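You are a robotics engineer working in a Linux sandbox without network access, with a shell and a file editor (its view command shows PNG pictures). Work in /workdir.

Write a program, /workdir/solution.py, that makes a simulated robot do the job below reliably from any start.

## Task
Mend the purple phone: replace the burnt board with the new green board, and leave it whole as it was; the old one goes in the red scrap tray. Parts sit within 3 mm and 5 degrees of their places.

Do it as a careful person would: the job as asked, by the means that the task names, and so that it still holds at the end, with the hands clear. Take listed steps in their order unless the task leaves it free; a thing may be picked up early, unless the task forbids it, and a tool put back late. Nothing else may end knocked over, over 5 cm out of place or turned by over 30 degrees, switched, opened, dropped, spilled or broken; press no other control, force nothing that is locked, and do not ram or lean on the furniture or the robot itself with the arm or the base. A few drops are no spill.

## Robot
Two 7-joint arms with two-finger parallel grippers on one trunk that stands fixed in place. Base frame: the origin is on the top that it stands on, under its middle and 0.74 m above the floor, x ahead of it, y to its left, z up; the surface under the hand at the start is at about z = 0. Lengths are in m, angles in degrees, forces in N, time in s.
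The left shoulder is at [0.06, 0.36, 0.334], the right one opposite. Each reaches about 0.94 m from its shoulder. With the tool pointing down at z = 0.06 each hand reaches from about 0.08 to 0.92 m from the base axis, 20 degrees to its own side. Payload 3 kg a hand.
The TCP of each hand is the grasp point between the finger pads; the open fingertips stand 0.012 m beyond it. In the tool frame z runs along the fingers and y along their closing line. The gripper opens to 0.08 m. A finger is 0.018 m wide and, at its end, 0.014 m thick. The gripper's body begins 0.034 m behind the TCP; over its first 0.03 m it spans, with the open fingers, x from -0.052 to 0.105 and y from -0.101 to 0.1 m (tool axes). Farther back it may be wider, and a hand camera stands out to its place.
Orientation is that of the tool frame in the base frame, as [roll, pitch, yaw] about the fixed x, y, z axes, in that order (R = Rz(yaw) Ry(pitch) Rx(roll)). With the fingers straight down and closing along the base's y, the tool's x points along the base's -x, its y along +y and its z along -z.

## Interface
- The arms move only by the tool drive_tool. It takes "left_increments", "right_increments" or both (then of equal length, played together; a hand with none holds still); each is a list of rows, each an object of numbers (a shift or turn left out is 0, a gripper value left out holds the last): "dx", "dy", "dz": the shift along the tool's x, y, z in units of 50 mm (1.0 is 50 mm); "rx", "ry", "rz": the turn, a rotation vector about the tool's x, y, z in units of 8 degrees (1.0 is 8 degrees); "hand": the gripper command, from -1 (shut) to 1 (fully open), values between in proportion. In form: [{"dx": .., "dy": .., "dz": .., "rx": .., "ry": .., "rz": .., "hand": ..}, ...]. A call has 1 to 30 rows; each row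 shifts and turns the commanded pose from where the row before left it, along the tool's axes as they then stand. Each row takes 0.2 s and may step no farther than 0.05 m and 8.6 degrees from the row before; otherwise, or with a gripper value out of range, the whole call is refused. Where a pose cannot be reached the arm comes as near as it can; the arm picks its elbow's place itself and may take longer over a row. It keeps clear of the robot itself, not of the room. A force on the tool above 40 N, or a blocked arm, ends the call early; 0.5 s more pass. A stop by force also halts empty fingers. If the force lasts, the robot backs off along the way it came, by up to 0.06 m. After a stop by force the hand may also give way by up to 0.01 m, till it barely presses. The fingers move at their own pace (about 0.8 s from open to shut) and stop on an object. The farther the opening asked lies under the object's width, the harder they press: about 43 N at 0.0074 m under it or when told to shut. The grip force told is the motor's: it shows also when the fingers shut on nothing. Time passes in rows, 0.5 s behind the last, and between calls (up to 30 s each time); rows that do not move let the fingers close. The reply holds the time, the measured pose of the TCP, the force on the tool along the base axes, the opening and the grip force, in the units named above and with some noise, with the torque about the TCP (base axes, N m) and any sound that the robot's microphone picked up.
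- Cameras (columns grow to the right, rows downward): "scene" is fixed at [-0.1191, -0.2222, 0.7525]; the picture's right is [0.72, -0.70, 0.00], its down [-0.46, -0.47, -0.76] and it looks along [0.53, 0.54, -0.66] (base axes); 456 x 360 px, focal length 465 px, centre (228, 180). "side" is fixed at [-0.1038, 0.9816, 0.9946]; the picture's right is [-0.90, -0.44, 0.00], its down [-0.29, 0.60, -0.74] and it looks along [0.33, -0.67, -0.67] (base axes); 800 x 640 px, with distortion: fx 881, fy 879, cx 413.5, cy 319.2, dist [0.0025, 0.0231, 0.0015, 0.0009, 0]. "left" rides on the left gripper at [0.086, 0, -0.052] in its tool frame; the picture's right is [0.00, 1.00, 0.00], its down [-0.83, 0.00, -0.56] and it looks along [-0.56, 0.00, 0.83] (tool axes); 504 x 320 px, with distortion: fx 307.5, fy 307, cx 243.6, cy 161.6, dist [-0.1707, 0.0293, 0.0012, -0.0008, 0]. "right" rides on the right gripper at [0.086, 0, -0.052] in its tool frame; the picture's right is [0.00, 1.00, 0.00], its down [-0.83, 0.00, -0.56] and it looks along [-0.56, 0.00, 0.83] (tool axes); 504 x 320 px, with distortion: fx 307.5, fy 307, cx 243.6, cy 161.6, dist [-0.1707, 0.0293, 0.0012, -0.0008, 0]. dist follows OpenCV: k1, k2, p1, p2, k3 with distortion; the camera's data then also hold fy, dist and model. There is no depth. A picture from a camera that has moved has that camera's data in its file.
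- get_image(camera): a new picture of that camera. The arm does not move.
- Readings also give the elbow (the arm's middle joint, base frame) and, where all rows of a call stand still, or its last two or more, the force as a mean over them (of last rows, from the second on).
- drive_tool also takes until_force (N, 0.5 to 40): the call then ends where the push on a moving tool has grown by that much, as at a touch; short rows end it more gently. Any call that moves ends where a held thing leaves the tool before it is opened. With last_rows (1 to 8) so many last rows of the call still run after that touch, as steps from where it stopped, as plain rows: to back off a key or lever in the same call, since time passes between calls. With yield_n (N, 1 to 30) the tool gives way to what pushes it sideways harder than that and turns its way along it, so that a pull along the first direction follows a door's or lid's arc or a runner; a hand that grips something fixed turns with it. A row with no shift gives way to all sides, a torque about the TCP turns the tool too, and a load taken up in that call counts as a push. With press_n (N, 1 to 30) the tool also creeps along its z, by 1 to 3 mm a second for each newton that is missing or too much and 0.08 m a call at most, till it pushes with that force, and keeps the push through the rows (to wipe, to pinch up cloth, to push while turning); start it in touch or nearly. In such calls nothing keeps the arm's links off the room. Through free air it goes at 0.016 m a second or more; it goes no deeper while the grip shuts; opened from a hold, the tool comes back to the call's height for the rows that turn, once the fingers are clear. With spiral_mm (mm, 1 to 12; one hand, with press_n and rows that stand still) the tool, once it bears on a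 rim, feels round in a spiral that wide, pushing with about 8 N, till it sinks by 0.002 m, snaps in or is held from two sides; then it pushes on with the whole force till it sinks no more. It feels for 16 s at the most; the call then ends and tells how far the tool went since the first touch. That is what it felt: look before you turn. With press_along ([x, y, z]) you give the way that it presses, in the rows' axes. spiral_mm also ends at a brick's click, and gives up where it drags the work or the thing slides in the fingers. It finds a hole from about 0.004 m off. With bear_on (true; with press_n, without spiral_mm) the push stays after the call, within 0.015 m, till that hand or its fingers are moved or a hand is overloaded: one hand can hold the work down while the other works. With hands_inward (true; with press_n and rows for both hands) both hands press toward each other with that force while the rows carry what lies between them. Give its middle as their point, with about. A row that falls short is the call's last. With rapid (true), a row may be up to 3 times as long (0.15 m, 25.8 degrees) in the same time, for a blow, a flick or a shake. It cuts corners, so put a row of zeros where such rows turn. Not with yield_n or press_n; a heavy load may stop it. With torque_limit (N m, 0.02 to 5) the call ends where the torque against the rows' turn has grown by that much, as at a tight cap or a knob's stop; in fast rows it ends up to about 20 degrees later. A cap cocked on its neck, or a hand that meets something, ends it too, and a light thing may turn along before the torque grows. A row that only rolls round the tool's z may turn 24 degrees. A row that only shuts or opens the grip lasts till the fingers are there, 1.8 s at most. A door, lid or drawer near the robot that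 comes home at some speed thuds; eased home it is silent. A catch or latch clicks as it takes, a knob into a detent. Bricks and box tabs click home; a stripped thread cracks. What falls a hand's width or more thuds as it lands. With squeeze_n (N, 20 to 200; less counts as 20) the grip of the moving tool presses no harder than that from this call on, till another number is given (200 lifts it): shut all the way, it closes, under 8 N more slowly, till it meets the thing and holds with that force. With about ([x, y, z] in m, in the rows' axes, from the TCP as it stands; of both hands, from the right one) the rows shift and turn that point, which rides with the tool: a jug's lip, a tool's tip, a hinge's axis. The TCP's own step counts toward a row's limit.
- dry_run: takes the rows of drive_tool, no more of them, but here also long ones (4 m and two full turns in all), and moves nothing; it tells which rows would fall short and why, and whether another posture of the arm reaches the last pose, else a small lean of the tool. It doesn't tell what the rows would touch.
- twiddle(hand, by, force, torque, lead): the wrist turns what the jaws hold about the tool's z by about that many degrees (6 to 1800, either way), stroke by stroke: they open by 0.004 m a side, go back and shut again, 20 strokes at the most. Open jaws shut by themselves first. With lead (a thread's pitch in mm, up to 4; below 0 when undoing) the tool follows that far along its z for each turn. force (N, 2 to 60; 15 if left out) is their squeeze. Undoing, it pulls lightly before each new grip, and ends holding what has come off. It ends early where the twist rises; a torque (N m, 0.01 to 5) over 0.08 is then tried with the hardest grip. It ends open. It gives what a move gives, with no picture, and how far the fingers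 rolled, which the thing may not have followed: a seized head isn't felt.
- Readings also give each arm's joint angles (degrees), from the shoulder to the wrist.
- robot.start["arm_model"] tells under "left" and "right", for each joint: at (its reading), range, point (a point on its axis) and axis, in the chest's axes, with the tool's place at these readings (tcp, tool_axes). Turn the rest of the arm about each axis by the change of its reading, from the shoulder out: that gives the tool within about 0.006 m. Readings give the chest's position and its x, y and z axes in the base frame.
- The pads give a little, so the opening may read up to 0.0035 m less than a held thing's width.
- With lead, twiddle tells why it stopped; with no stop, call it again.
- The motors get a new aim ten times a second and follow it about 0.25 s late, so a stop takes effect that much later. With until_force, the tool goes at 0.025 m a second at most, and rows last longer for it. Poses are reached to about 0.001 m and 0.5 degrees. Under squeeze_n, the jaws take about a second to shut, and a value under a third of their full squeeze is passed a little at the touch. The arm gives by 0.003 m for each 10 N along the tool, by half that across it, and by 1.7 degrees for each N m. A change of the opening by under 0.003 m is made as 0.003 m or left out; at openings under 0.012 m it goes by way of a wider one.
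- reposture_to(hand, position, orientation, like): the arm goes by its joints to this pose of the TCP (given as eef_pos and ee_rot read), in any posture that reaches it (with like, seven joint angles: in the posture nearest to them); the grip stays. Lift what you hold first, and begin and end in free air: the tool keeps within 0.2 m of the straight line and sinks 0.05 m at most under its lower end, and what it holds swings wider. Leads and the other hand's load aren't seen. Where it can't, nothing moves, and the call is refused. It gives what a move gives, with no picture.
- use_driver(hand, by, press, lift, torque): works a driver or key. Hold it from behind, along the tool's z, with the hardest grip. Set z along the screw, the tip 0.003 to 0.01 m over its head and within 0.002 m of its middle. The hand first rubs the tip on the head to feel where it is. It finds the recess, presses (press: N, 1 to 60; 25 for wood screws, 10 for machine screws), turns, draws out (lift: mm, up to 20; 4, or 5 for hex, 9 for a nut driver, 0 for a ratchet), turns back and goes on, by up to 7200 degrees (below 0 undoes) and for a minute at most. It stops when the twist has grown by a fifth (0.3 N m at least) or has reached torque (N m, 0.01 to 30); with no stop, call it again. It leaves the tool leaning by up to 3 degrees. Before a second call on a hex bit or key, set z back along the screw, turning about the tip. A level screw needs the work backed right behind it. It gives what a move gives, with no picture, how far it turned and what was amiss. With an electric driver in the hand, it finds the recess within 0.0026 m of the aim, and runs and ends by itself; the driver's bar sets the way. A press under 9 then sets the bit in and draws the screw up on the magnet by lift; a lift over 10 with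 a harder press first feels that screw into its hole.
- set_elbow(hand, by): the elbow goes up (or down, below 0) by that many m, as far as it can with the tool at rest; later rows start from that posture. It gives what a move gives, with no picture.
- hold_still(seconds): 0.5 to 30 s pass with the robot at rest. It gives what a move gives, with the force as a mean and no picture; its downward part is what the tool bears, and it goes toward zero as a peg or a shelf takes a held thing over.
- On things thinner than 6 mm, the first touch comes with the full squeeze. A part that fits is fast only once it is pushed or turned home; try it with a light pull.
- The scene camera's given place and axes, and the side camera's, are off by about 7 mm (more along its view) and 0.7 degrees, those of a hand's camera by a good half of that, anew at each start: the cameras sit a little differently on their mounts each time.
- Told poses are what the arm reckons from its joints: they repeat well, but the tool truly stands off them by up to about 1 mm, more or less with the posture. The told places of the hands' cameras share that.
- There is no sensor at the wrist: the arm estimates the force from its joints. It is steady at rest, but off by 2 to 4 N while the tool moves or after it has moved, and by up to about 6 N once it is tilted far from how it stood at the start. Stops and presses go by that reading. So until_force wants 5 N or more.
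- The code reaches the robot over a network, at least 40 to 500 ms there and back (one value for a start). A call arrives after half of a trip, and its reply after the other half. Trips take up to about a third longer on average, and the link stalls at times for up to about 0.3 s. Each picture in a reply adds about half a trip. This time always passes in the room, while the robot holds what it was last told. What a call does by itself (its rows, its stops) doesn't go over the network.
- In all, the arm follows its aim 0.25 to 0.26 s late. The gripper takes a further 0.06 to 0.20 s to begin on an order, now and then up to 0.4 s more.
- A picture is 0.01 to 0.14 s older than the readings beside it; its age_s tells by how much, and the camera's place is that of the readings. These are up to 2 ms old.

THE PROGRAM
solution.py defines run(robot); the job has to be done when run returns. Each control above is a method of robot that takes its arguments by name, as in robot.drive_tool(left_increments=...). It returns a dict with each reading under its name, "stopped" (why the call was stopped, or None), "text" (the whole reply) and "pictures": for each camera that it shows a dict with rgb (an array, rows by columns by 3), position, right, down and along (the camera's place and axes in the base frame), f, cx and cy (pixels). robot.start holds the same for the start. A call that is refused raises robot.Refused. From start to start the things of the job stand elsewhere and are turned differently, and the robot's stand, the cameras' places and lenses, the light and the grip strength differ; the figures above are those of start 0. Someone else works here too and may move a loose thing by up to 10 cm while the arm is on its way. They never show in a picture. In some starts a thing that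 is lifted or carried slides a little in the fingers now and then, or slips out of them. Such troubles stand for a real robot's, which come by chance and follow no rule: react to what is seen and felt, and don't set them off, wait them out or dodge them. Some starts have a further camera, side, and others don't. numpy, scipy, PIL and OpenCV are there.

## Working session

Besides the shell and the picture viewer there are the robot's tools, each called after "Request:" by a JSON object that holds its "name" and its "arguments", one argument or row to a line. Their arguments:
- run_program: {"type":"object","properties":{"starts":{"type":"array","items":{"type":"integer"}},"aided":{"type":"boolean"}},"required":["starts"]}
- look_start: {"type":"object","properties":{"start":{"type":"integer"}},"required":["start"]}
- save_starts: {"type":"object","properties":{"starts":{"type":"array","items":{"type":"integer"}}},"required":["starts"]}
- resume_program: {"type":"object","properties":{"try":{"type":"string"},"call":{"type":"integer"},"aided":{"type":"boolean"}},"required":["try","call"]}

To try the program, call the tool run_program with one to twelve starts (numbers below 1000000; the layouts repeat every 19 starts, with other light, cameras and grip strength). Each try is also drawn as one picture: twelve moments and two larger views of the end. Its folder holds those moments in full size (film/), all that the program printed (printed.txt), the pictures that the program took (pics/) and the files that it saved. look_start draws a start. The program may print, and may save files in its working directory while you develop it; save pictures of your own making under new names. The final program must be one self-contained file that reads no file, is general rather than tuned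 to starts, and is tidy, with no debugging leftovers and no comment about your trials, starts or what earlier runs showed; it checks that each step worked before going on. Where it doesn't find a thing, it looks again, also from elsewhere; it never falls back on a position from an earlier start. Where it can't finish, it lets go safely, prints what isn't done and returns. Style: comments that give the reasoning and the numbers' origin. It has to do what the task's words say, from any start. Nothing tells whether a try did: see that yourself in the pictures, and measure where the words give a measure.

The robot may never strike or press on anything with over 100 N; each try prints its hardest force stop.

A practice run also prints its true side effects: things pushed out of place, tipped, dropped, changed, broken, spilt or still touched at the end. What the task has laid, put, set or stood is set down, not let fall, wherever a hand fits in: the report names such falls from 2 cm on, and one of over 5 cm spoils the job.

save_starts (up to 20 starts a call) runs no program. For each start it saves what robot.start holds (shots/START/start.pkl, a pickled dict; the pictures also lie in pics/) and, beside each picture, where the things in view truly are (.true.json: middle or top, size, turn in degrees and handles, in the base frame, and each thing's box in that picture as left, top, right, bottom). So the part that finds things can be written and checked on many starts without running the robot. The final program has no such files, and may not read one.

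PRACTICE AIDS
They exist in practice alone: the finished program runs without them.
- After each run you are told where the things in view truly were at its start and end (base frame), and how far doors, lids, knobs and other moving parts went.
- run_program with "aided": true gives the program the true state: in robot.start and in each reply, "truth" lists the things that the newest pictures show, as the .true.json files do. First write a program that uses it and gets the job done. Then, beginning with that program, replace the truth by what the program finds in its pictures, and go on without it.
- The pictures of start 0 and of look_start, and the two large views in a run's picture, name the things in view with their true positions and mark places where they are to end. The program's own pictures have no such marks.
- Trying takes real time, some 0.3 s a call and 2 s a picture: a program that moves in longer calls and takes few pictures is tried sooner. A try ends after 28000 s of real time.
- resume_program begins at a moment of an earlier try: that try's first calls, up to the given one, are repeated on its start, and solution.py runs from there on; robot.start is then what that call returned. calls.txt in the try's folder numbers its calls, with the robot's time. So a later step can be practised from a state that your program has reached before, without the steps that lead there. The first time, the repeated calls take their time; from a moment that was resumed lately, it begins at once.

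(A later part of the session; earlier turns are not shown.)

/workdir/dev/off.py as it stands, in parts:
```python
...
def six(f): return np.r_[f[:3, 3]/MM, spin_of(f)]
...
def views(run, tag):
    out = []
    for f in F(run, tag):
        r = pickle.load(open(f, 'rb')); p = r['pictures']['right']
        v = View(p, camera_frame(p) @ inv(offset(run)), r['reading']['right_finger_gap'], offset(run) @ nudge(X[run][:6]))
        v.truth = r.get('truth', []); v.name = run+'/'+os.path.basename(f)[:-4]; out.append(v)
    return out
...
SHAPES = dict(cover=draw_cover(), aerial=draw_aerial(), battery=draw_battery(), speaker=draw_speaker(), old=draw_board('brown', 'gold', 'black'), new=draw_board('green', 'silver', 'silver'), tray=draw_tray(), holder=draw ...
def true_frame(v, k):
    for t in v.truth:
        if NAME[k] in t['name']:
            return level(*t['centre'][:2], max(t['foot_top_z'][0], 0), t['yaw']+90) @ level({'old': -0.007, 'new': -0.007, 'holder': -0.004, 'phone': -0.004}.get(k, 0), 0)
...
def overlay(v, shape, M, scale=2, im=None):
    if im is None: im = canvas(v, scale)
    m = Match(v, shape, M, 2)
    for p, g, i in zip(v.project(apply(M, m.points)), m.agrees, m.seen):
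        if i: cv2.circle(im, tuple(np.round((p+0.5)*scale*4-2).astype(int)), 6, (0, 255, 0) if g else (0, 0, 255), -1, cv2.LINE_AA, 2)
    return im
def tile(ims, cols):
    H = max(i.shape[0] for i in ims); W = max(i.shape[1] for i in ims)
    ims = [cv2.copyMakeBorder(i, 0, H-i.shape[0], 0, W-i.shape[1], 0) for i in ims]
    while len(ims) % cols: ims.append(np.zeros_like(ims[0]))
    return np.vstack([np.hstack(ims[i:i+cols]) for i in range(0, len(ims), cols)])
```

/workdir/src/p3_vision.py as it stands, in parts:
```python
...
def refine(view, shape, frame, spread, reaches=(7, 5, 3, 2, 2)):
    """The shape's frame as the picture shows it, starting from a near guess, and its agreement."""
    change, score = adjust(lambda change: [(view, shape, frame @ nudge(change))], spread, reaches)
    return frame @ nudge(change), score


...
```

```bash
cd /workdir; cat src/p2_shapes.py
```

```text
# -------------------------------------------------------------------------------------- drawings

# Typical colours in the hand camera. Only differences between them are used, so the light's
# brightness and cast hardly matter.
COLOURS = dict(blue=(25, 110, 150), black=(20, 20, 20), dark=(50, 50, 55), grey=(100, 100, 105),
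               silver=(160, 160, 160), white=(190, 190, 190), purple=(80, 40, 120),
               gold=(150, 110, 35), green=(30, 105, 50), brown=(70, 45, 25), red=(150, 30, 25))


class Shape:
    """A thing drawn from above: coloured patches to find it by, and edge points to measure it by.

    Edges run anticlockwise round their inside. Each point has a tangent, the step in colour from
    inside to outside (none for an outline, which may stand before anything), and a drop: where a
    side wall faces the camera, the outline is the wall's foot, that much lower.
    """

    def __init__(self, top=0.0, slack=1):
        self.top = top * MM  # the height at which the patches are sought
        self.slack = slack  # the pixels by which an edge may miss and still agree
        self.patches = []
        self.edges = np.zeros((0, 10))

    def patch(self, x0, x1, y0, y1, colour):
        self.patches.append((x0 * MM, x1 * MM, y0 * MM, y1 * MM, COLOURS[colour]))

    def point(self, place, tangent, colours, drop=0.0):
        step = np.zeros(3)
        if colours:
            inside, outside = colours.split()
            step = np.subtract(COLOURS[outside], COLOURS[inside])
            step = step / norm(step)
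        self.edges = np.vstack([self.edges, np.r_[np.multiply(place, MM), tangent, step, drop * MM]])

    def line(self, a, b, count, colours=None, drop=0.0):
        run = np.subtract(b, a)
        for share in (np.arange(count) + 0.5) / count:
            self.point(a + share * run, run / norm(run), colours, drop)

    def box(self, x0, x1, y0, y1, z, sides, colours=None, drop=0.0, corner=1.0):
        """sides gives the number of points on the near, left, far and right side."""
        ends = (((x0, y1 - corner), (x0, y0 + corner)), ((x1 - corner, y1), (x0 + corner, y1)),
                ((x1, y0 + corner), (x1, y1 - corner)), ((x0 + corner, y0), (x1 - corner, y0)))
        for (a, b), count in zip(ends, sides):
            self.line((*a, z), (*b, z), count, colours, drop)

    def arc(self, x, y, radius, z, angles, colours):
        for a in np.radians(angles):
            self.point((x + radius * np.cos(a), y + radius * np.sin(a), z),
                       (-np.sin(a), np.cos(a), 0), colours)

    def bounds(self):
        """x0, x1, y0, y1 of the whole thing, in m."""
        sides = np.array([patch[:4] for patch in self.patches])
        return sides[:, 0].min(), sides[:, 1].max(), sides[:, 2].min(), sides[:, 3].max()


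# All dimensions below were measured in close pictures of the calibrated hand camera. A drawing's
# x runs along the phone toward its lens, its y to the left and its z up from the thing's underside.

def draw_fingers(gap):
    """In the tool frame: the pads' tips, and the seams between the pads and their white backs."""
    shape, half = Shape(), gap / 2 / MM
    shape.line((9, half + 7.5, 9.5), (9, half + 2, 9.5), 5, "black silver")
    shape.line((9, -half - 2, 9.5), (9, -half - 7.5, 9.5), 5, "black silver")
    shape.line((9, half + 8.76, -2), (9, half + 8.76, 8), 8, "black white")
    shape.line((9, -half - 8.76, 8), (9, -half - 8.76, -2), 8, "black white")
    return shape


def draw_holder():
    """The holder's base and near jaw, which stay in view while the hand works on the phone.

    The base's near edge is left out: its glossy wall mirrors the mat.
    """
    shape = Shape(top=14)
    shape.patch(-85, 85, -60, 60, "dark")
    shape.patch(-75, -63, -24, 24, "silver")
    shape.patch(63, 75, -24, 24, "silver")
    shape.box(-85, 85, -59.7, 59.7, 13.85, (0, 24, 0, 24), "dark blue", drop=13, corner=6)
    shape.box(-74.2, -63.8, -23.65, 23.65, 29.55, (16, 5, 16, 5), "silver dark")
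    return shape


def draw_tray():
    shape = Shape(top=16, slack=2)  # its rim and foot are rounded
    shape.patch(-42.5, 42.5, -55, 55, "red")
    shape.box(-42.3, 42.3, -54.8, 54.8, 19.3, (16, 12, 16, 12), "red blue", drop=16, corner=12)
    return shape


def draw_cover():
    shape = Shape(top=10.2)
    shape.patch(-63, 63, -29, 29, "purple")
    shape.patch(42, 56, -2.5, 23.5, "black")
    shape.box(-63.1, 62.4, -29, 29, 9.15, (16, 30, 10, 30), drop=7.7, corner=9)
    shape.box(41.8, 56.05, -2.45, 23.4, 10.25, (6, 4, 6, 4), "black purple", corner=2.5)
    for hole in range(-4, 5):
        shape.arc(-52.1, 2.53 * hole, 0.58, 10.25, (0, 90, 180, 270), "black purple")
    return shape


def draw_aerial():
    shape = Shape(top=7.5)
    shape.patch(-11, 11, -26.5, 26.5, "black")
    shape.box(-10.5, 11, -26.3, 26.3, 7.5, (12, 0, 12, 0), drop=1, corner=3)
    for x, y0, y1, count in ((3.6, 11, 22, 6), (-3.15, 4.3, 10, 4), (4.8, -22, -5.6, 9)):
        shape.patch(x - 0.8, x + 0.8, y0, y1, "gold")
        shape.box(x - 0.8, x + 0.8, y0, y1, 7.5, (count, 0, count, 0), "gold dark")
    for y, x0, x1, count in ((22.2, -6.5, 3.4, 6), (10.45, -2.6, 3.6, 3), (-22.1, -6.5, 4.6, 6)):
        shape.patch(x0, x1, y - 0.8, y + 0.8, "gold")
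        shape.box(x0, x1, y - 0.8, y + 0.8, 7.5, (0, count, 0, count), "gold dark")
    return shape


def draw_battery():
    shape = Shape(top=6.2)
    shape.patch(-30.3, 25.4, -22, 22, "silver")
    shape.patch(25.4, 30.8, -22, 22, "gold")
    shape.patch(-25, -18, -13, 13, "grey")
    shape.box(-30.25, 25.4, -21.9, 21.9, 6.2, (0, 18, 0, 18), "silver dark", drop=5.2)
    shape.box(-30.25, 25.4, -21.9, 21.9, 6.2, (14, 0, 0, 0), drop=5.2)
    shape.line((-30.25, 21, 6.2), (-30.25, -21, 6.2), 14, "silver dark")
    shape.line((25.4, 21, 6.2), (25.4, -21, 6.2), 12, "gold silver")
    shape.line((30.85, -21, 6.2), (30.85, 21, 6.2), 8, drop=5.2)
    shape.box(-26, -16.8, -15.5, 15.5, 6.2, (0, 5, 0, 5), "white silver")  # the bar code's label
    shape.line((-17.9, -12, 6.2), (-17.9, 12, 6.2), 12, "dark white")
    return shape


def draw_speaker():
    shape = Shape(top=5.3)
    shape.patch(-4.6, 4.5, -24, 24, "silver")
    shape.patch(-3.2, 3, -9, 9, "dark")
    shape.box(-4.65, 4.45, -24, 24, 5.3, (14, 0, 14, 0), "silver dark", drop=4.4)
    shape.box(-3.23, 3.03, -6.6, 6.6, 5.3, (8, 0, 8, 0), "dark silver", corner=0)
    for side in (1, -1):
        shape.arc(-0.1, 6.6 * side, 3.13, 5.3, side * np.arange(30, 151, 30), "dark silver")
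        shape.arc(-0.1, 18.4 * side, 1.8, 5.3, np.arange(0, 360, 45), "dark silver")
    return shape


def draw_board(plate, blocks, port):
    """Both boards have one outline and differ in colour. The origin lies between the blocks."""
    shape = Shape(top=3)
    shape.patch(-7, 12.3, -23, 23, plate)
    shape.patch(12.3, 22.8, -7, 7, "gold")
    shape.patch(-8.5, -1.3, -4.2, 4.2, port)
    shape.box(12.3, 22.8, -7, 7, 1, (0, 4, 6, 4))  # the flat cable
    shape.line((12.3, 6, 1.2), (12.3, -6, 1.2), 6, "gold " + plate)
    shape.line((18.7, 4.5, 1.1), (18.7, -4.5, 1.1), 5, "white dark")  # its bright pad
    shape.box(-8.5, -1.25, -4.2, 4.2, 4.25, (0, 3, 4, 3), port + " " + plate, drop=1.5)
    for y0, y1, inner in ((13, 23, (0, 0, 5, 5)), (-23, -13, (0, 5, 5, 0))):
        shape.patch(-6, 2.3, y0, y1, blocks)
        shape.box(-5.5, 2.3, y0, y1, 5.7, inner, blocks + " " + plate)
    for y0, y1 in ((7, 23), (-23, -7)):
        shape.box(-7.1, 12.3, y0, y1, 1.25, (5, 0, 5, 0), drop=0.85)
    return shape
```

```bash
cd /workdir; cat src/p3_vision.py
```

```text
# ---------------------------------------------------------------------------------------- vision

def camera_frame(picture):
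    axes = np.column_stack([picture["right"], picture["down"], picture["along"]])
    return pose(picture["position"], Rotation.from_matrix(axes).as_rotvec(degrees=True))


class View:
    """A picture of the hand camera, with the tool's frame and opening at that moment."""

    def __init__(self, picture, tool, gap, mount):
        self.rgb = picture["rgb"].astype(np.float32)
        self.lens, self.tool, self.gap = picture, tool, gap
        self.set_mount(mount)

    def set_mount(self, mount):
        self.camera = self.tool @ mount
        self.into_camera = inv(self.camera)

    def project(self, points):
        lens, ray = self.lens, apply(self.into_camera, points)
        depth = np.maximum(ray[..., 2], 0.001)
        x, y = ray[..., 0] / depth, ray[..., 1] / depth
        k1, k2, p1, p2, k3 = lens.get("dist", np.zeros(5))
        r2 = np.minimum(x * x + y * y, 2.0)  # the lens formula folds back far outside the picture
        gain = 1 + r2 * (k1 + r2 * (k2 + r2 * k3))
        u = x * gain + 2 * p1 * x * y + p2 * (r2 + 2 * x * x)
        v = y * gain + 2 * p2 * x * y + p1 * (r2 + 2 * y * y)
        return np.stack([lens["f"] * u + lens["cx"], lens.get("fy", lens["f"]) * v + lens["cy"]], -1)

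    def shows(self, points, behind_fingers=False):
        """Which points lie in the picture and, unless that is allowed, not behind a finger."""
        pixels = self.project(points)
        seen = ((pixels > 3) & (pixels < np.subtract(self.rgb.shape[1::-1], 4))).all(-1)
        if not behind_fingers:
            into_tool = inv(self.tool)
            eye = apply(into_tool, self.camera[:3, 3])
            ray = apply(into_tool, points) - eye
            for x in (0.009, 0.0, -0.009):  # a finger's front, middle and back
                share = (x - eye[0]) / np.minimum(ray[..., 0], -1e-6)
                y = np.abs(eye[1] + share * ray[..., 1]) - self.gap / 2
                z = eye[2] + share * ray[..., 2]
                thick = np.where(z < -0.004, 0.04, 0.015)  # it widens above its pad
                seen &= ~((share < 1.02) & (z < 0.013) & (y > -0.0008) & (y < thick))
        return seen

    def colours(self, points):
        pixels = self.project(points).astype(np.float32)
        return cv2.remap(self.rgb, pixels[..., 0], pixels[..., 1], cv2.INTER_LINEAR)


class Match:
    """The picture's edges that lie within reach pixels of a shape's points, sought across them."""

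    def __init__(self, view, shape, frame, reach):
        place, tangent, step, drop = np.split(shape.edges, (3, 6, 9), axis=1)
        eye = apply(inv(frame), view.camera[:3, 3])
        wall_shows = ((eye - place) * np.cross(tangent, (0, 0, 1))).sum(1, keepdims=True) > 0
        self.points = place - wall_shows * drop * (0, 0, 1)
        pixels = view.project(apply(frame, self.points))
        along = view.project(apply(frame, self.points + 0.1 * MM * tangent)) - pixels
        along /= norm(along, axis=1, keepdims=True) + 1e-12
        self.across = np.c_[-along[:, 1], along[:, 0]]

        # Colour profiles in half pixels, each a mean over 4 px along the edge against the grain.
        offsets = np.arange(-reach - 1.5, reach + 1.6, 0.5)
        grid = (pixels[:, None, None] + offsets[:, None, None] * self.across[:, None, None]
                + np.arange(-1.5, 2)[:, None] * along[:, None, None])
        grid = grid.reshape(len(place), -1, 2).astype(np.float32)
        profile = cv2.remap(view.rgb, grid[..., 0], grid[..., 1], cv2.INTER_CUBIC,
                            borderMode=cv2.BORDER_REPLICATE).reshape(len(place), -1, 4, 3).mean(2)
        slope = (profile[:, 4:] + profile[:, 3:-1] - profile[:, 1:-3] - profile[:, :-4]) / 2
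        slope = np.where(step.any(1, keepdims=True), (slope * step[:, None]).sum(2),
                         norm(slope, axis=2))

        # The strongest peak, nearer ones preferred, placed finely by a parabola.
        before, peak, after, offsets = slope[:, :-2], slope[:, 1:-1], slope[:, 2:], offsets[3:-3]
        peak = np.where((peak >= before) & (peak > after), peak, 0)
        index = (peak * np.exp(-0.5 * (offsets / (0.8 * reach)) ** 2)).argmax(1)
        before, peak, after = (a[np.arange(len(place)), index] for a in (before, peak, after))
        fine = 0.25 * (before - after) / np.minimum(before - 2 * peak + after, -1e-6)
        miss = offsets[index] + np.clip(fine, -0.25, 0.25)
        self.found = pixels + miss[:, None] * self.across

        # The grain gives steps of up to about 4 grey levels. A shape without patches is the
        # fingers' own, which they cannot hide.
        self.seen = view.shows(apply(frame, self.points), behind_fingers=not shape.patches)
        self.weight = self.seen * np.clip((peak - 4) / 15, 0, 1)
        self.agrees = self.seen & (peak > 7) & (np.abs(miss) < shape.slack)

    def errors(self, view, frame):
        pixels = view.project(apply(frame, self.points))
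        return ((pixels - self.found) * self.across).sum(1) * self.weight


def agreement(sights):
    """The share of the visible edge points that have an edge within a pixel.

    Half of all points are counted at least, so that a thing mostly out of view can't score high.
    """
    matches = [Match(view, shape, frame, 2 * shape.slack) for view, shape, frame in sights]
    seen = np.concatenate([match.seen for match in matches])
    return sum(match.agrees.sum() for match in matches) / max(seen.sum(), len(seen) / 2)


def adjust(sights_for, spread, reaches):
    """Finds the numbers that lay drawings on pictures; returns them and the agreement.

    sights_for(numbers) lists (view, shape, frame), and spread is how far each number may be
    expected to lie from 0. The reach narrows from round to round, and so does the error beyond
    which a point counts less (robust Gauss-Newton).
    """
    spread = np.asarray(spread, float)
    unit = np.eye(len(spread))
    scaled = np.zeros(len(spread))
    for reach in reaches:
        matches = [Match(*sight, reach) for sight in sights_for(scaled * spread)]

        def errors(trial):
            return np.concatenate([match.errors(view, frame) for match, (view, _, frame)
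                                   in zip(matches, sights_for(trial * spread))])

        error = errors(scaled)
        slopes = np.column_stack([(errors(scaled + 0.001 * e) - error) / 0.001 for e in unit])
        for _ in range(5):
            weighted = slopes.T / (1 + (error / (0.2 * reach)) ** 2)
            change = np.linalg.solve(weighted @ slopes + unit, weighted @ error + scaled)
            scaled, error = scaled - change, error - slopes @ change
    return scaled * spread, agreement(sights_for(scaled * spread))


# How far a thing may be from where it is thought to be: shifts in mm, turns in degrees.
LYING = (4, 4, 0.3, 0.2, 0.2, 4)
HELD = (3, 1, 1, 2.5, 2.5, 2.5)
ASKEW = (4, 4, 4, 10, 10, 6)


def refine(view, shape, frame, spread, reaches=(7, 5, 3, 2, 2)):
    """The shape's frame as the picture shows it, starting from a near guess, and its agreement."""
    change, score = adjust(lambda change: [(view, shape, frame @ nudge(change))], spread, reaches)
    return frame @ nudge(change), score


def hue_heavy(colours):
    """Colours with most of their brightness taken out, as shadows and glare change it most."""
    return colours - 0.6 * np.mean(colours, -1, keepdims=True)


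def guesses(view, shape, around, radius, turn):
    """Level frames near the frame around where the view, seen from above, looks like the shape."""
    x0, x1, y0, y1 = shape.bounds()
    cell = max(x1 - x0, y1 - y0) / 32
    xs, ys = (np.arange(a - 3 * cell, b + 3.5 * cell, cell) for a, b in ((x0, x1), (y0, y1)))
    templates = []
    for ground in ("blue", "red", "grey"):  # the mat, the tray, or anything without colour
        template = np.full((len(xs), len(ys), 3), COLOURS[ground], np.float32)
        for a0, a1, b0, b1, colour in shape.patches:
            share = np.outer(np.clip(np.minimum(xs - a0, a1 - xs) / cell + 0.5, 0, 1),
                             np.clip(np.minimum(ys - b0, b1 - ys) / cell + 0.5, 0, 1))
            template += share[..., None] * (colour - template)
        templates.append(hue_heavy(cv2.GaussianBlur(template, (0, 0), 0.6)))

    steps = int(radius / cell)
    wide_x, wide_y = (axis[0] + cell * np.arange(-steps, len(axis) + steps) for axis in (xs, ys))
    plane = np.stack(np.broadcast_arrays(wide_x[:, None], wide_y, shape.top), -1)
    found = []
    for yaw in np.arange(-turn, turn, 10):
        turned = level(*around[:3, 3], yaw_of(around) + yaw)
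        points = apply(turned, plane)
        seen, plan = view.shows(points), view.colours(points)
        if not seen.any():
            continue
        plan[~seen] = plan[seen].mean(0)
        plan = hue_heavy(cv2.GaussianBlur(plan, (0, 0), 0.6))
        likeness = np.max([cv2.matchTemplate(plan, t, cv2.TM_CCOEFF_NORMED) for t in templates], 0)
        likeness *= seen[len(xs) // 2:, len(ys) // 2:][:2 * steps + 1, :2 * steps + 1]
        for _ in range(2):  # the best two places, as a neighbour may look more alike
            row, column = np.unravel_index(likeness.argmax(), likeness.shape)
            found.append((likeness[row, column],
                          turned @ level((row - steps) * cell, (column - steps) * cell)))
            likeness[max(row - 8, 0):row + 9, max(column - 8, 0):column + 9] = 0
    best = []
    for _, frame in sorted(found, key=lambda entry: -entry[0]):
        if len(best) < 8 and not any(close_to(frame, other, 8 * cell, 25) for other in best):
            best.append(frame)
    return best


def tint(colours):
    """How far colours are from grey, and which way, whatever their brightness."""
    brightness = np.mean(colours, -1, keepdims=True)
    return (colours - brightness) / (brightness + 10)


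def has_hue(colours, colour):
    """Gloss washes colours out: at worst the green board keeps a fifth of its full tint."""
    full = tint(np.array(colour))
    return tint(colours) @ full > 0.15 * (full @ full)


def colour_fits(view, shape, frame):
    """A coloured thing must show its hue. That also tells the two boards apart."""
    x0, x1, y0, y1, colour = shape.patches[0]
    xs, ys = np.linspace(x0, x1, 12)[1:-1], np.linspace(y0, y1, 12)[1:-1]
    points = apply(frame, np.stack(np.broadcast_arrays(xs[:, None], ys, shape.top), -1))
    seen = view.shows(points)
    return seen.any() and (np.ptp(colour) < 10 or has_hue(view.colours(points)[seen], colour).mean() > 0.35)
```

```bash
cd /workdir; cat dev/base.py; echo -------; cat dev/e13.py; echo ------; cat dev/off.py
```

```text
import numpy as np, cv2, pickle, json
from scipy.spatial.transform import Rotation

def turn(axis, degrees): return Rotation.from_euler(axis, degrees, degrees=True).as_matrix()
def down(yaw=0., pitch=0.): return turn('z', yaw) @ turn('y', pitch) @ np.diag([-1., 1., -1.])
UP = np.array([0, 0, 1.])

class Trouble(Exception): pass

class Hand:
    def __init__(s, robot, name):
        s.robot, s.name, s.sounds = robot, name, []
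        s.note(robot.start if 'time' in robot.start else robot.hold_still(seconds=0.5))
        s.aim, s.aim_R = s.p, s.R
        s.n = 0
    def note(s, r):
        s.reply = r
        s.p = np.array(r[s.name+'_eef_pos'])
        s.R = Rotation.from_euler('xyz', r[s.name+'_ee_rot'], degrees=True).as_matrix()
        s.force = np.array(r[s.name+'_force'])
        s.gap = r[s.name+'_finger_gap']
        s.listen(r)
    def listen(s, r):
        for l in r['text'].split('\n'):
            if l.startswith('heard:'): s.sounds += [w.strip() for w in l[6:].split(',')]
    def say(s, tag):
        r = s.reply; n = s.name
        extra = [l[:110] for l in r['text'].split('\n') if not l.startswith(('left_', 'right_', 'chest', 'time', 'right joints', 'left joints', 'stops so'))]
        print(tag, '| t', r['time'], r[n+'_eef_pos'], r[n+'_ee_rot'], 'F', r[n+'_force'], 'gap', r[n+'_finger_gap'], r[n+'_grip_force'], extra)
    def drive(s, rows, **kw):
        r = s.robot.drive_tool(**{s.name+'_increments': rows}, **kw)
        s.note(r)
        return r
    def move(s, p, R=None, step=0.03, gap=None, trust=0.5, **kw):
        p = np.array(p, float); R = s.aim_R if R is None else R
        spin = Rotation.from_matrix(s.aim_R.T @ R).as_rotvec(degrees=True)
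        n = int(np.clip(np.ceil(max(np.linalg.norm(p-s.aim)/step, np.linalg.norm(spin)/7)), 1, 30))
        rows = []
        for i in range(n):
            axes = s.aim_R @ Rotation.from_rotvec(spin*i/n, degrees=True).as_matrix()
            rows.append(dict(zip(('dx','dy','dz','rx','ry','rz'), map(float, np.r_[axes.T @ (p-s.aim)/n/0.05, spin/n/8]))))
        if gap is not None: rows[0]['hand'] = min(gap/0.04-1, 1.)
        r = s.drive(rows, **kw)
        if r['stopped'] or np.linalg.norm(s.p-p) > 0.003 and trust:
            s.aim, s.aim_R = s.p, s.R
            s.say('SHORT %s' % np.round(p, 4))
            return False
        s.aim = p + trust*(s.p-p)
        s.aim_R = Rotation.from_rotvec(trust*Rotation.from_matrix(s.R @ R.T).as_rotvec()).as_matrix() @ R
        return True
    def grip(s, gap, **kw):
        s.drive([{'hand': min(gap/0.04-1, 1.)}], **kw)
    def sink(s, p, R, steps, **kw):
        for h in steps:
            ok = s.move(p + h*UP, R, step=0.004, trust=0.8, **kw)
            e = (s.p - p - h*UP)*1000; a = Rotation.from_matrix(s.R @ R.T).as_rotvec(degrees=True)
            print('   sink h %.1f err %s rot %s' % (h*1000, np.round(e, 1), np.round(a, 2)))
            if not ok: return False
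        return True
    def pic(s, tag, cam=None):
        cam = cam or s.name
        r = s.robot.get_image(camera=cam); s.listen(r)
        s.n += 1
        tag = '%03d_%s' % (s.n, tag)
        cv2.imwrite('%s.png' % tag, r['pictures'][cam]['rgb'][:, :, ::-1])
        r['reading'] = {k: v for k, v in s.reply.items() if k not in ('pictures', 'truth')}
        pickle.dump(r, open('%s.pkl' % tag, 'wb'))
        s.truth = {t['name']: t for t in r.get('truth', [])}
        return r
    def tr(s, name):
        for k, t in s.truth.items():
            if name in k: return t
    def show(s, *names):
        for n in names:
            t = s.tr(n)
            print('    T', n, t and (t['centre'], t['yaw'], t.get('tilt'), t.get('foot_top_z')))
    def load(s, sign, limit, sound, step=0.0012):
        f0 = s.force.copy(); z0 = s.p[2]; s.sounds = []
        log = []
        for i in range(25):
            f = s.force - f0
            s.move(s.aim + np.r_[f[:2]*0.00015, sign*step], trust=0)
            f = s.force - f0
            log.append('%.1f:%s' % ((s.p[2]-z0)*1000, np.round(f).astype(int).tolist()))
            if sound in s.sounds or abs(f[2]) > limit or sign*(s.p[2]-z0) > 0.006 or s.reply['stopped']: break
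        print('   LOAD', sign, s.sounds, ' '.join(log))
-------
PARTS = dict(cover=('purple', 0., 0.058, 0.0435, 0.030, 0.040), aerial=('aerial', -0.049, 0.053, 0.044, 0.031, 0.038), battery=('silver battery', -0.006, 0.044, 0.045, 0.032, 0.038),
             speaker=('speaker', -0.0435, 0.048, 0.0455, 0.032, 0.037), old=('burnt', -0.051, 0.046, 0.044, 0.031, 0.037), new=('new green', -0.051, 0.046, 0.044, 0.031, 0.037))
def run(robot):
    L = Hand(robot, 'left'); A = Hand(robot, 'right')
    T = {t['name']: t for t in robot.start['truth']}
    L.move([L.p[0], L.p[1], 0.36]); L.move([0.33, 0.66, 0.36]); L.say('left away')
    A.move([A.p[0], A.p[1], 0.34]); A.move([0.38, A.p[1], 0.34])
    A.note(robot.reposture_to(hand='right', position=[0.36, 0.10, 0.33], orientation=[180, 0, 180], like=[50, 0, 10, 120, 0, 55, 65])); A.aim, A.aim_R = A.p, A.R
    A.move([0.36, 0.10, 0.32], down(0, 20)); A.pic('survey'); A.say('survey'); print(A.reply['right_joint angles'])
    A.move([0.30, 0.22, 0.22], down(0, 20)); A.pic('survey'); A.say('survey')
    A.move([0.33, -0.02, 0.22], down(0, 20)); A.pic('survey'); A.say('survey')
    px, py, _ = T['purple back cover']['centre']
    A.move([px, py-0.16, 0.07], down())
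    for g in (0.08, 0.055, 0.03, 0.0):
        A.grip(g); A.pic('fingers')
    A.grip(0.08)
    for yaw, pitch, dx, z, g in [(-30, 0, -0.03, 0.09, 0.08), (30, 0, -0.03, 0.09, 0.08), (0, 25, 0.03, 0.12, 0.08), (0, 0, -0.03, 0.13, 0.08)]:
        A.move([px+dx, py, z], down(yaw, pitch), gap=g); A.pic('calib')
    def holder():
        t = A.tr('clamped'); return np.array(t['centre'][:2]) - [0.004, 0], t['yaw']+90
    park = dict(cover=(0.06, -0.115), aerial=(-0.04, -0.115), battery=(0.085, -0.195), speaker=(0.02, -0.195))
    hold = {}
    def seat(k):
        c, yaw = holder()
        return np.r_[c, PARTS[k][3]] + turn('z', yaw) @ [PARTS[k][1], 0, 0], down(yaw)
    def pick(k, off=0.):
        name, dx, w, z, zb, zt = PARTS[k]
        for i in range(4):
            t = A.tr(name)
            if t is None:
                A.move([A.p[0], A.p[1], 0.2]); A.pic('search'); t = A.tr(name)
            R = down(t['yaw']+90); p = np.r_[t['centre'][:2], t['foot_top_z'][0] + z - zb] + turn('z', t['yaw']+90) @ [off, 0, 0]
            A.move(np.r_[p[:2], 0.06], R, gap=w+0.016); A.pic(k+'_hover')
            if A.tr(name) is None or A.tr(name)['centre'] != t['centre']: print('MOVED', k, t['centre']); A.show(name); continue
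            A.sink(p, R, (0.012, 0.005, 0), until_force=8); A.pic(k+'_at')
            if A.tr(name) is None or A.tr(name)['centre'] != t['centre']: print('MOVED', k, t['centre']); A.show(name); A.move(np.r_[p[:2], 0.06]); continue
            A.grip(0.02, squeeze_n=40); A.say('grip '+k)
            A.move(np.r_[p[:2], 0.057], step=0.01); A.pic(k+'_lifted'); A.show(name)
            return
    for k in ('cover', 'aerial', 'battery', 'speaker', 'old'):
        name, dx, w, z, zb, zt = PARTS[k]
        p, R = seat(k)
        A.move(np.r_[p[:2], 0.07], R, gap=w+0.014); A.pic(k+'_pre'); A.show('clamped', name)
        p, R = seat(k)
        if k == 'speaker': p = p + [-0.0025, 0, -0.0008]
        A.sink(p, R, (0.012, 0.005, 0), until_force=8); A.pic(k+'_open')
        A.grip(0.02, squeeze_n=40); A.say('grip '+k)
        A.load(1, 34, 'pop')
        A.move(p + 0.013*UP, R, step=0.005); A.pic(k+'_up'); A.show('clamped', name); A.say('up')
        if k == 'old':
            t = T['red scrap tray']; q = np.r_[t['centre'][:2], z+0.013]; R = down()
            A.move(np.r_[p[0], p[1]+0.08, q[2]], R)
        else:
            q = np.r_[px+park[k][0], py+park[k][1], z+0.013]; R = down()
        A.move(q, R); A.pic(k+'_carry'); A.show(name); A.say('carry')
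        A.move(np.r_[q[:2], 0.028], R, until_force=8)
        A.move(np.r_[q[:2], 0.008], R, step=0.002, until_force=6)
        A.grip(w+0.012); A.move(np.r_[q[:2], 0.065]); A.pic(k+'_put'); A.show(name)
    for k in ('new', 'speaker', 'battery', 'aerial', 'cover'):
        name, dx, w, z, zb, zt = PARTS[k]
        if k == 'new': q = T['new green board']['centre']
        else: q = [px+park[k][0], py+park[k][1]]
        A.move([q[0], q[1], 0.09], down()); A.pic(k+'_find')
        sh = 0.004 if k == 'speaker' else 0.
        for i in range(3):
            pick(k, -0.007 if k == 'new' else sh)
            A.move([px+dx+sh, py, z+0.013], down())
            if A.gap > w-0.004: break
            A.say('LOST'); A.move([A.p[0], A.p[1], 0.1], gap=0.08); A.pic(k+'_lost'); A.show(name)
        off = np.array([sh, 0, 0])
        A.pic(k+'_over'); A.show('clamped', name); A.say('over')
        p, R = seat(k)
        t = A.tr(name)
        if t:
            e = np.array(t['centre'][:2]) + [-0.007*(k == 'new') + sh, 0] - A.p[:2]
            print('   INHAND', k, np.round(e*1000, 1), round((t['foot_top_z'][0]-A.p[2])*1000, 1), t['yaw'], t['tilt'])
            if abs(e[0]) > 0.0015: off[0] -= e[0]
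        p = p + off
        A.sink(p, R, (0.013, 0.011, 0.009))
        A.move(p - 0.002*UP, R, step=0.001, until_force=5); print('   REST above home', round((A.p[2]-z)*1000, 1))
        A.pic(k+'_in'); A.show(name)
        if A.p[2]-z < 0.0035:
            f0 = A.force.copy(); A.load(-1, 24, 'snap')
            for i in range(6):
                f = A.force - f0
                if f[2] < 3: break
                A.move(A.aim + np.r_[f[:2]*0.00012, (f[2]-1)*0.0003], trust=0, step=0.002); A.say('   unload')
        A.grip(w+0.006); A.grip(w+0.012); print('   after opening', A.sounds); p = p - off; A.aim = A.p
        A.move(np.r_[A.p[:2], 0.065]); A.pic(k+'_loose'); A.show(name)
        A.grip(0.0); held = A.sounds[-1:] == ['snap']
        for i in range(3):
            A.move(np.r_[p[:2], zt+0.0124+0.006], R)
            A.move(np.r_[p[:2], zt+0.0124-0.003], R, step=0.002, until_force=5); zc = A.p[2]
            print('   TOUCH above home', round((zc-zt-0.0124)*1000, 1))
            A.load(-1, 8 if held else 32, 'snap'); got = list(A.sounds)
            A.move(A.aim + 0.016*UP, step=0.004, trust=0); A.aim, A.aim_R = A.p, A.R
            print('   sounds', A.sounds)
            if A.sounds and A.sounds[-1] == 'snap' or held and not A.sounds: break
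            held = False
        A.move(np.r_[p[:2], 0.065], R, gap=0.07); A.pic(k+'_done'); A.show('clamped', name)
    A.move([px, py, 0.15])
------
"""offline helpers on top of the solution's vision code"""
import sys, pickle, glob, time, os
for p in ('p1_frames', 'p2_shapes', 'p3_vision'): exec(open('/workdir/src/%s.py' % p).read())
np.set_printoptions(precision=2, suppress=True, linewidth=200)
RUNS = ['012_start1', '012_start16'] + ['015_start%d' % i for i in (3, 5, 7, 10, 11, 18, 19, 23)]
X = pickle.load(open('/workdir/tmp/mount1.pkl', 'rb'))
def six(f): return np.r_[f[:3, 3]/MM, spin_of(f)]
def F(run, tag): return sorted(glob.glob('/workdir/runs/%s/*%s.pkl' % (run, tag)))
_off = {}
def offset(run):
    if run not in _off:
        r = pickle.load(open(F(run, 'fingers')[-1], 'rb')); q = r['reading']
        T = pose(q['right_eef_pos'], Rotation.from_euler('xyz', q['right_ee_rot'], degrees=True).as_rotvec(degrees=True))
        _off[run] = inv(T) @ camera_frame(r['pictures']['right'])
    return _off[run]
def views(run, tag):
    out = []
    for f in F(run, tag):
        r = pickle.load(open(f, 'rb')); p = r['pictures']['right']
        v = View(p, camera_frame(p) @ inv(offset(run)), r['reading']['right_finger_gap'], offset(run) @ nudge(X[run][:6]))
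        v.truth = r.get('truth', []); v.name = run+'/'+os.path.basename(f)[:-4]; out.append(v)
    return out
NAME = dict(cover='purple', aerial='aerial', battery='silver battery', speaker='speaker', old='burnt', new='new green', tray='red scrap', holder='clamped', phone='clamped')
SHAPES = dict(cover=draw_cover(), aerial=draw_aerial(), battery=draw_battery(), speaker=draw_speaker(), old=draw_board('brown', 'gold', 'black'), new=draw_board('green', 'silver', 'silver'), tray=draw_tray(), holder=draw_holder())
def true_frame(v, k):
    for t in v.truth:
        if NAME[k] in t['name']:
            return level(*t['centre'][:2], max(t['foot_top_z'][0], 0), t['yaw']+90) @ level({'old': -0.007, 'new': -0.007, 'holder': -0.004, 'phone': -0.004}.get(k, 0), 0)
def canvas(v, scale=3, gamma=0.7):
    return cv2.resize((255*(v.rgb/np.percentile(v.rgb, 99.7)).clip(0, 1)**gamma).astype(np.uint8)[:, :, ::-1].copy(), None, fx=scale, fy=scale, interpolation=cv2.INTER_CUBIC)
def overlay(v, shape, M, scale=2, im=None):
    if im is None: im = canvas(v, scale)
    m = Match(v, shape, M, 2)
    for p, g, i in zip(v.project(apply(M, m.points)), m.agrees, m.seen):
        if i: cv2.circle(im, tuple(np.round((p+0.5)*scale*4-2).astype(int)), 6, (0, 255, 0) if g else (0, 0, 255), -1, cv2.LINE_AA, 2)
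    return im
def tile(ims, cols):
    H = max(i.shape[0] for i in ims); W = max(i.shape[1] for i in ims)
    ims = [cv2.copyMakeBorder(i, 0, H-i.shape[0], 0, W-i.shape[1], 0) for i in ims]
    while len(ims) % cols: ims.append(np.zeros_like(ims[0]))
    return np.vstack([np.hstack(ims[i:i+cols]) for i in range(0, len(ims), cols)])
```

```bash
cd /workdir; cat tmp/s1.py; echo ------; cat tmp/s2.py; echo ------; cat tmp/s4.py; echo; ls runs/015_start3 | head -120; cat dev/mont.py
```

```text
exec(open('/workdir/dev/off.py').read())
rng=np.random.default_rng(0)
def fingers(vs, mount):
    sh=[draw_fingers(v.gap) for v in vs]
    best=None
    for along in (-20,-10,0,10,20):
        m0=mount@up(along*MM)
        def sights(c):
            for v in vs: v.set_mount(m0@nudge(c))
            return [(v,s,v.tool) for v,s in zip(vs,sh)]
        c,score=adjust(sights,(5,5,10,.1,.1,.4),(20,14,10,6,4,2))
        if best is None or score>best[0]: best=score,m0@nudge(c)
    return best
for run in RUNS:
    vs=views(run,'survey'); true=offset(run)@nudge(X[run][:6]); t=time.time()
    s,m=fingers(vs,offset(run)); out=[]
    for i in range(6):
        s2,m2=fingers(vs,true@nudge(np.r_[rng.uniform(-6,6,2),rng.uniform(-25,25),rng.normal(0,.4,3)])); out.append(round(s2,2))
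    print(run,round(s,2),six(inv(true)@m),np.array(out),round((time.time()-t)/7,2))
# searches in survey pictures
for k in ('cover','holder','tray','new'):
    print(k)
    for run in RUNS:
        row=[]
        for v in views(run,'survey'):
            t=time.time(); z={'cover':.03,'new':.013}.get(k,0)
            res=sorted([refine(v,SHAPES[k],g,LYING,(5,3,2,2)) for g in guesses(v,SHAPES[k],level(.3,.12,z),.25)],key=lambda e:-e[1])
            T=true_frame(v,k); M,s=res[0]
            e=six(inv(T)@M)[[0,1,5]] if T is not None else None
            wrong=[r[1] for r in res if T is None or norm(r[0][:2,3]-T[:2,3])>.01]
            row.append('%.2f %s w%.2f'%(s,None if e is None else np.round(e).astype(int),max(wrong+[0])))
        print('  ',run,' | '.join(r.ljust(28) for r in row),round(time.time()-t,2))
------
exec(open('/workdir/dev/off.py').read())
k=sys.argv[1]; tags=sys.argv[2].split(','); rad=float(sys.argv[3]); rng=np.random.default_rng(1)
R=[];tints=[]
for run in RUNS:
    row=[]
    for tag in tags:
      for v in views(run,tag):
        t=time.time(); T=true_frame(v,k)
        if tag=='survey': around=level(.3,.12,{"new":.013,"cover":.03}.get(k,0))
        else:
            if T is None: continue
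            around=level(*(T[:2,3]+rng.uniform(-.05,.05,2)),T[2,3],rng.uniform(-180,180))
        res=sorted([refine(v,SHAPES[k],g,LYING,(10,7,5,3,2,2)) for g in guesses(v,SHAPES[k],around,rad,180)],key=lambda e:-e[1])
        sym=180 if k in('tray','speaker') else 360
        def ok(M): return T is not None and norm(M[:2,3]-T[:2,3])<.004 and abs((yaw_of(M)-yaw_of(T)+sym/2)%sym-sym/2)<4
        good=max([s for M,s in res if ok(M)]+[0]); bad=[(s,M) for M,s in res if not ok(M)]
        row.append('%.2f/%.2f'%(good,bad[0][0] if bad else 0)+('*' if bad and T is not None and norm(bad[0][1][:2,3]-T[:2,3])<.015 else ' '))
        if good>.6: tints.append(0)
    print('  ',run.ljust(12),' '.join(row),round(time.time()-t,1))
------
exec(open('/workdir/dev/off.py').read())
rng=np.random.default_rng(0)
# tracking scores from a perturbed guess
for k,tags in dict(holder='calib cover_pre cover_open aerial_open old_open new_over new_in speaker_over battery_over aerial_over cover_over cover_in cover_loose',
    cover='survey calib cover_pre cover_open cover_at cover_up cover_lifted cover_over cover_in cover_loose', aerial='aerial_pre aerial_open aerial_at aerial_lifted aerial_over aerial_in aerial_loose',
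    battery='battery_pre battery_open battery_at battery_lifted battery_over battery_in battery_loose', speaker='speaker_pre speaker_open speaker_at speaker_lifted speaker_over speaker_in speaker_loose',
    old='old_pre old_open old_up old_carry old_put', new='new_hover new_at new_lifted new_over new_in new_loose', tray='survey old_carry old_put').items():
    out=[]
    for tag in tags.split():
        sc=[];cf=[]
        for run in RUNS:
            if run=='015_start11' and tag not in('survey','calib') and not tag.endswith(('pre','open')): continue
            for v in views(run,tag):
                T=true_frame(v,k)
                if T is None or (tag=='survey' and not v.shows(T[:3,3])): continue
                held=tag.split('_')[-1] in('up','lifted','over','in','carry') and k not in('holder','tray')
                M,s=refine(v,SHAPES[k],T@nudge(rng.normal(0,1,6)*[.6,.4,.2*held,0,0,.5]),HELD if held else LYING); sc.append(s); cf.append(colour_fits(v,SHAPES[k],M))
        out.append('%s %.2f %.2f %.2f%s'%(tag.split('_')[-1] if k!='holder' else tag,*np.sort(sc)[:2],np.median(sc),'' if all(cf) else ' CF%d'%(len(cf)-sum(cf))))
    print(k,'|',' | '.join(out))
for a,b,tag in (('new','old','old_pre'),('old','new','new_done'),('new','old','old_put'),('old','new','new_hover')):
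    r=[(refine(v,SHAPES[a],true_frame(v,b),LYING)[1],colour_fits(v,SHAPES[a],true_frame(v,b))) for run in RUNS for v in views(run,tag) if true_frame(v,b) is not None]
    print(a,'on',tag,np.max(r,0))

001_survey.pkl
001_survey.png
002_survey.pkl
002_survey.png
003_survey.pkl
003_survey.png
004_fingers.pkl
004_fingers.png
005_fingers.pkl
005_fingers.png
006_fingers.pkl
006_fingers.png
007_fingers.pkl
007_fingers.png
008_calib.pkl
008_calib.png
009_calib.pkl
009_calib.png
010_calib.pkl
010_calib.png
011_calib.pkl
011_calib.png
012_cover_pre.pkl
012_cover_pre.png
013_cover_open.pkl
013_cover_open.png
014_cover_up.pkl
014_cover_up.png
015_cover_carry.pkl
015_cover_carry.png
016_cover_put.pkl
016_cover_put.png
017_aerial_pre.pkl
017_aerial_pre.png
018_aerial_open.pkl
018_aerial_open.png
019_aerial_up.pkl
019_aerial_up.png
020_aerial_carry.pkl
020_aerial_carry.png
021_aerial_put.pkl
021_aerial_put.png
022_battery_pre.pkl
022_battery_pre.png
023_battery_open.pkl
023_battery_open.png
024_battery_up.pkl
024_battery_up.png
025_battery_carry.pkl
025_battery_carry.png
026_battery_put.pkl
026_battery_put.png
027_speaker_pre.pkl
027_speaker_pre.png
028_speaker_open.pkl
028_speaker_open.png
029_speaker_up.pkl
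029_speaker_up.png
030_speaker_carry.pkl
030_speaker_carry.png
031_speaker_put.pkl
031_speaker_put.png
032_old_pre.pkl
032_old_pre.png
033_old_open.pkl
033_old_open.png
034_old_up.pkl
034_old_up.png
035_old_carry.pkl
035_old_carry.png
036_old_put.pkl
036_old_put.png
037_new_find.pkl
037_new_find.png
038_new_hover.pkl
038_new_hover.png
039_new_at.pkl
039_new_at.png
040_new_lifted.pkl
040_new_lifted.png
041_new_over.pkl
041_new_over.png
042_new_in.pkl
042_new_in.png
043_new_loose.pkl
043_new_loose.png
044_new_done.pkl
044_new_done.png
045_speaker_find.pkl
045_speaker_find.png
046_speaker_hover.pkl
046_speaker_hover.png
047_speaker_at.pkl
047_speaker_at.png
048_speaker_lifted.pkl
048_speaker_lifted.png
049_speaker_over.pkl
049_speaker_over.png
050_speaker_in.pkl
050_speaker_in.png
051_speaker_loose.pkl
051_speaker_loose.png
052_speaker_done.pkl
052_speaker_done.png
053_battery_find.pkl
053_battery_find.png
054_battery_hover.pkl
054_battery_hover.png
055_battery_at.pkl
055_battery_at.png
056_battery_lifted.pkl
056_battery_lifted.png
057_battery_over.pkl
057_battery_over.png
058_battery_in.pkl
058_battery_in.png
059_battery_loose.pkl
059_battery_loose.png
060_battery_done.pkl
060_battery_done.png
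import sys, cv2, numpy as np, os
# usage: mont.py out cols scale flip files...
out, cols, scale, flip = sys.argv[1], int(sys.argv[2]), float(sys.argv[3]), int(sys.argv[4])
ims=[]
for f in sys.argv[5:]:
    im=cv2.imread(f)
    if im is None: print('missing',f); continue
    if flip: im=im[::-1,::-1].copy()
    im=cv2.resize(im,None,fx=scale,fy=scale,interpolation=cv2.INTER_CUBIC)
    cv2.putText(im,os.path.basename(f)[:-4],(5,18),0,0.6,(0,255,255),2)
    ims.append(im)
H=max(i.shape[0] for i in ims);W=max(i.shape[1] for i in ims)
ims=[cv2.copyMakeBorder(i,0,H-i.shape[0],0,W-i.shape[1],0) for i in ims]
while len(ims)%cols: ims.append(np.zeros_like(ims[0]))
cv2.imwrite(out,np.vstack([np.hstack(ims[i:i+cols]) for i in range(0,len(ims),cols)]))
```

View /workdir/start0/pics/000_scene.png

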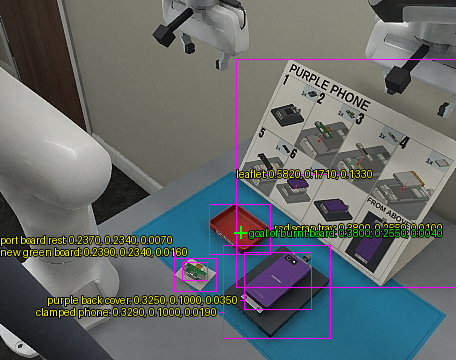

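```bash
cd /workdir; cat > tmp/v1.py <<'EOF'
exec(open('/workdir/dev/off.py').read())
ims=[]
for run,tag in (('015_start3','cover_pre'),('015_start3','cover_open'),('015_start3','cover_over'),('015_start3','cover_in'),('015_start3','cover_loose'),('015_start3','cover_at')):
    v=views(run,tag)[0]; T=true_frame(v,'cover')
    M,s=refine(v,SHAPES['cover'],T,HELD if tag[-2:] in('er','in') else LYING)
    print(tag,s,six(inv(T)@M))
    ims.append(overlay(v,SHAPES['cover'],M,2))
cv2.imwrite('tmp/a.png',tile(ims,2))
EOF
OMP_NUM_THREADS=1 python tmp/v1.py
```

```text
cover_pre 0.7112676056338029 [-0.23  0.27  0.31  0.02 -0.32  0.22]
cover_open 0.59375 [-0.31  0.61 -0.2  -0.   -0.12  0.24]
cover_over 0.9318181818181818 [ 0.91  0.75 -0.03  0.21  0.27  0.59]
cover_in 0.5454545454545454 [-0.08  0.37 -0.09 -0.61  0.04  0.24]
cover_loose 0.6901408450704225 [-0.24 -0.05  0.05  0.03 -0.3   0.45]
cover_at 1.0 [ 1.15  0.6  -0.41 -0.02 -0.14  0.44]
```

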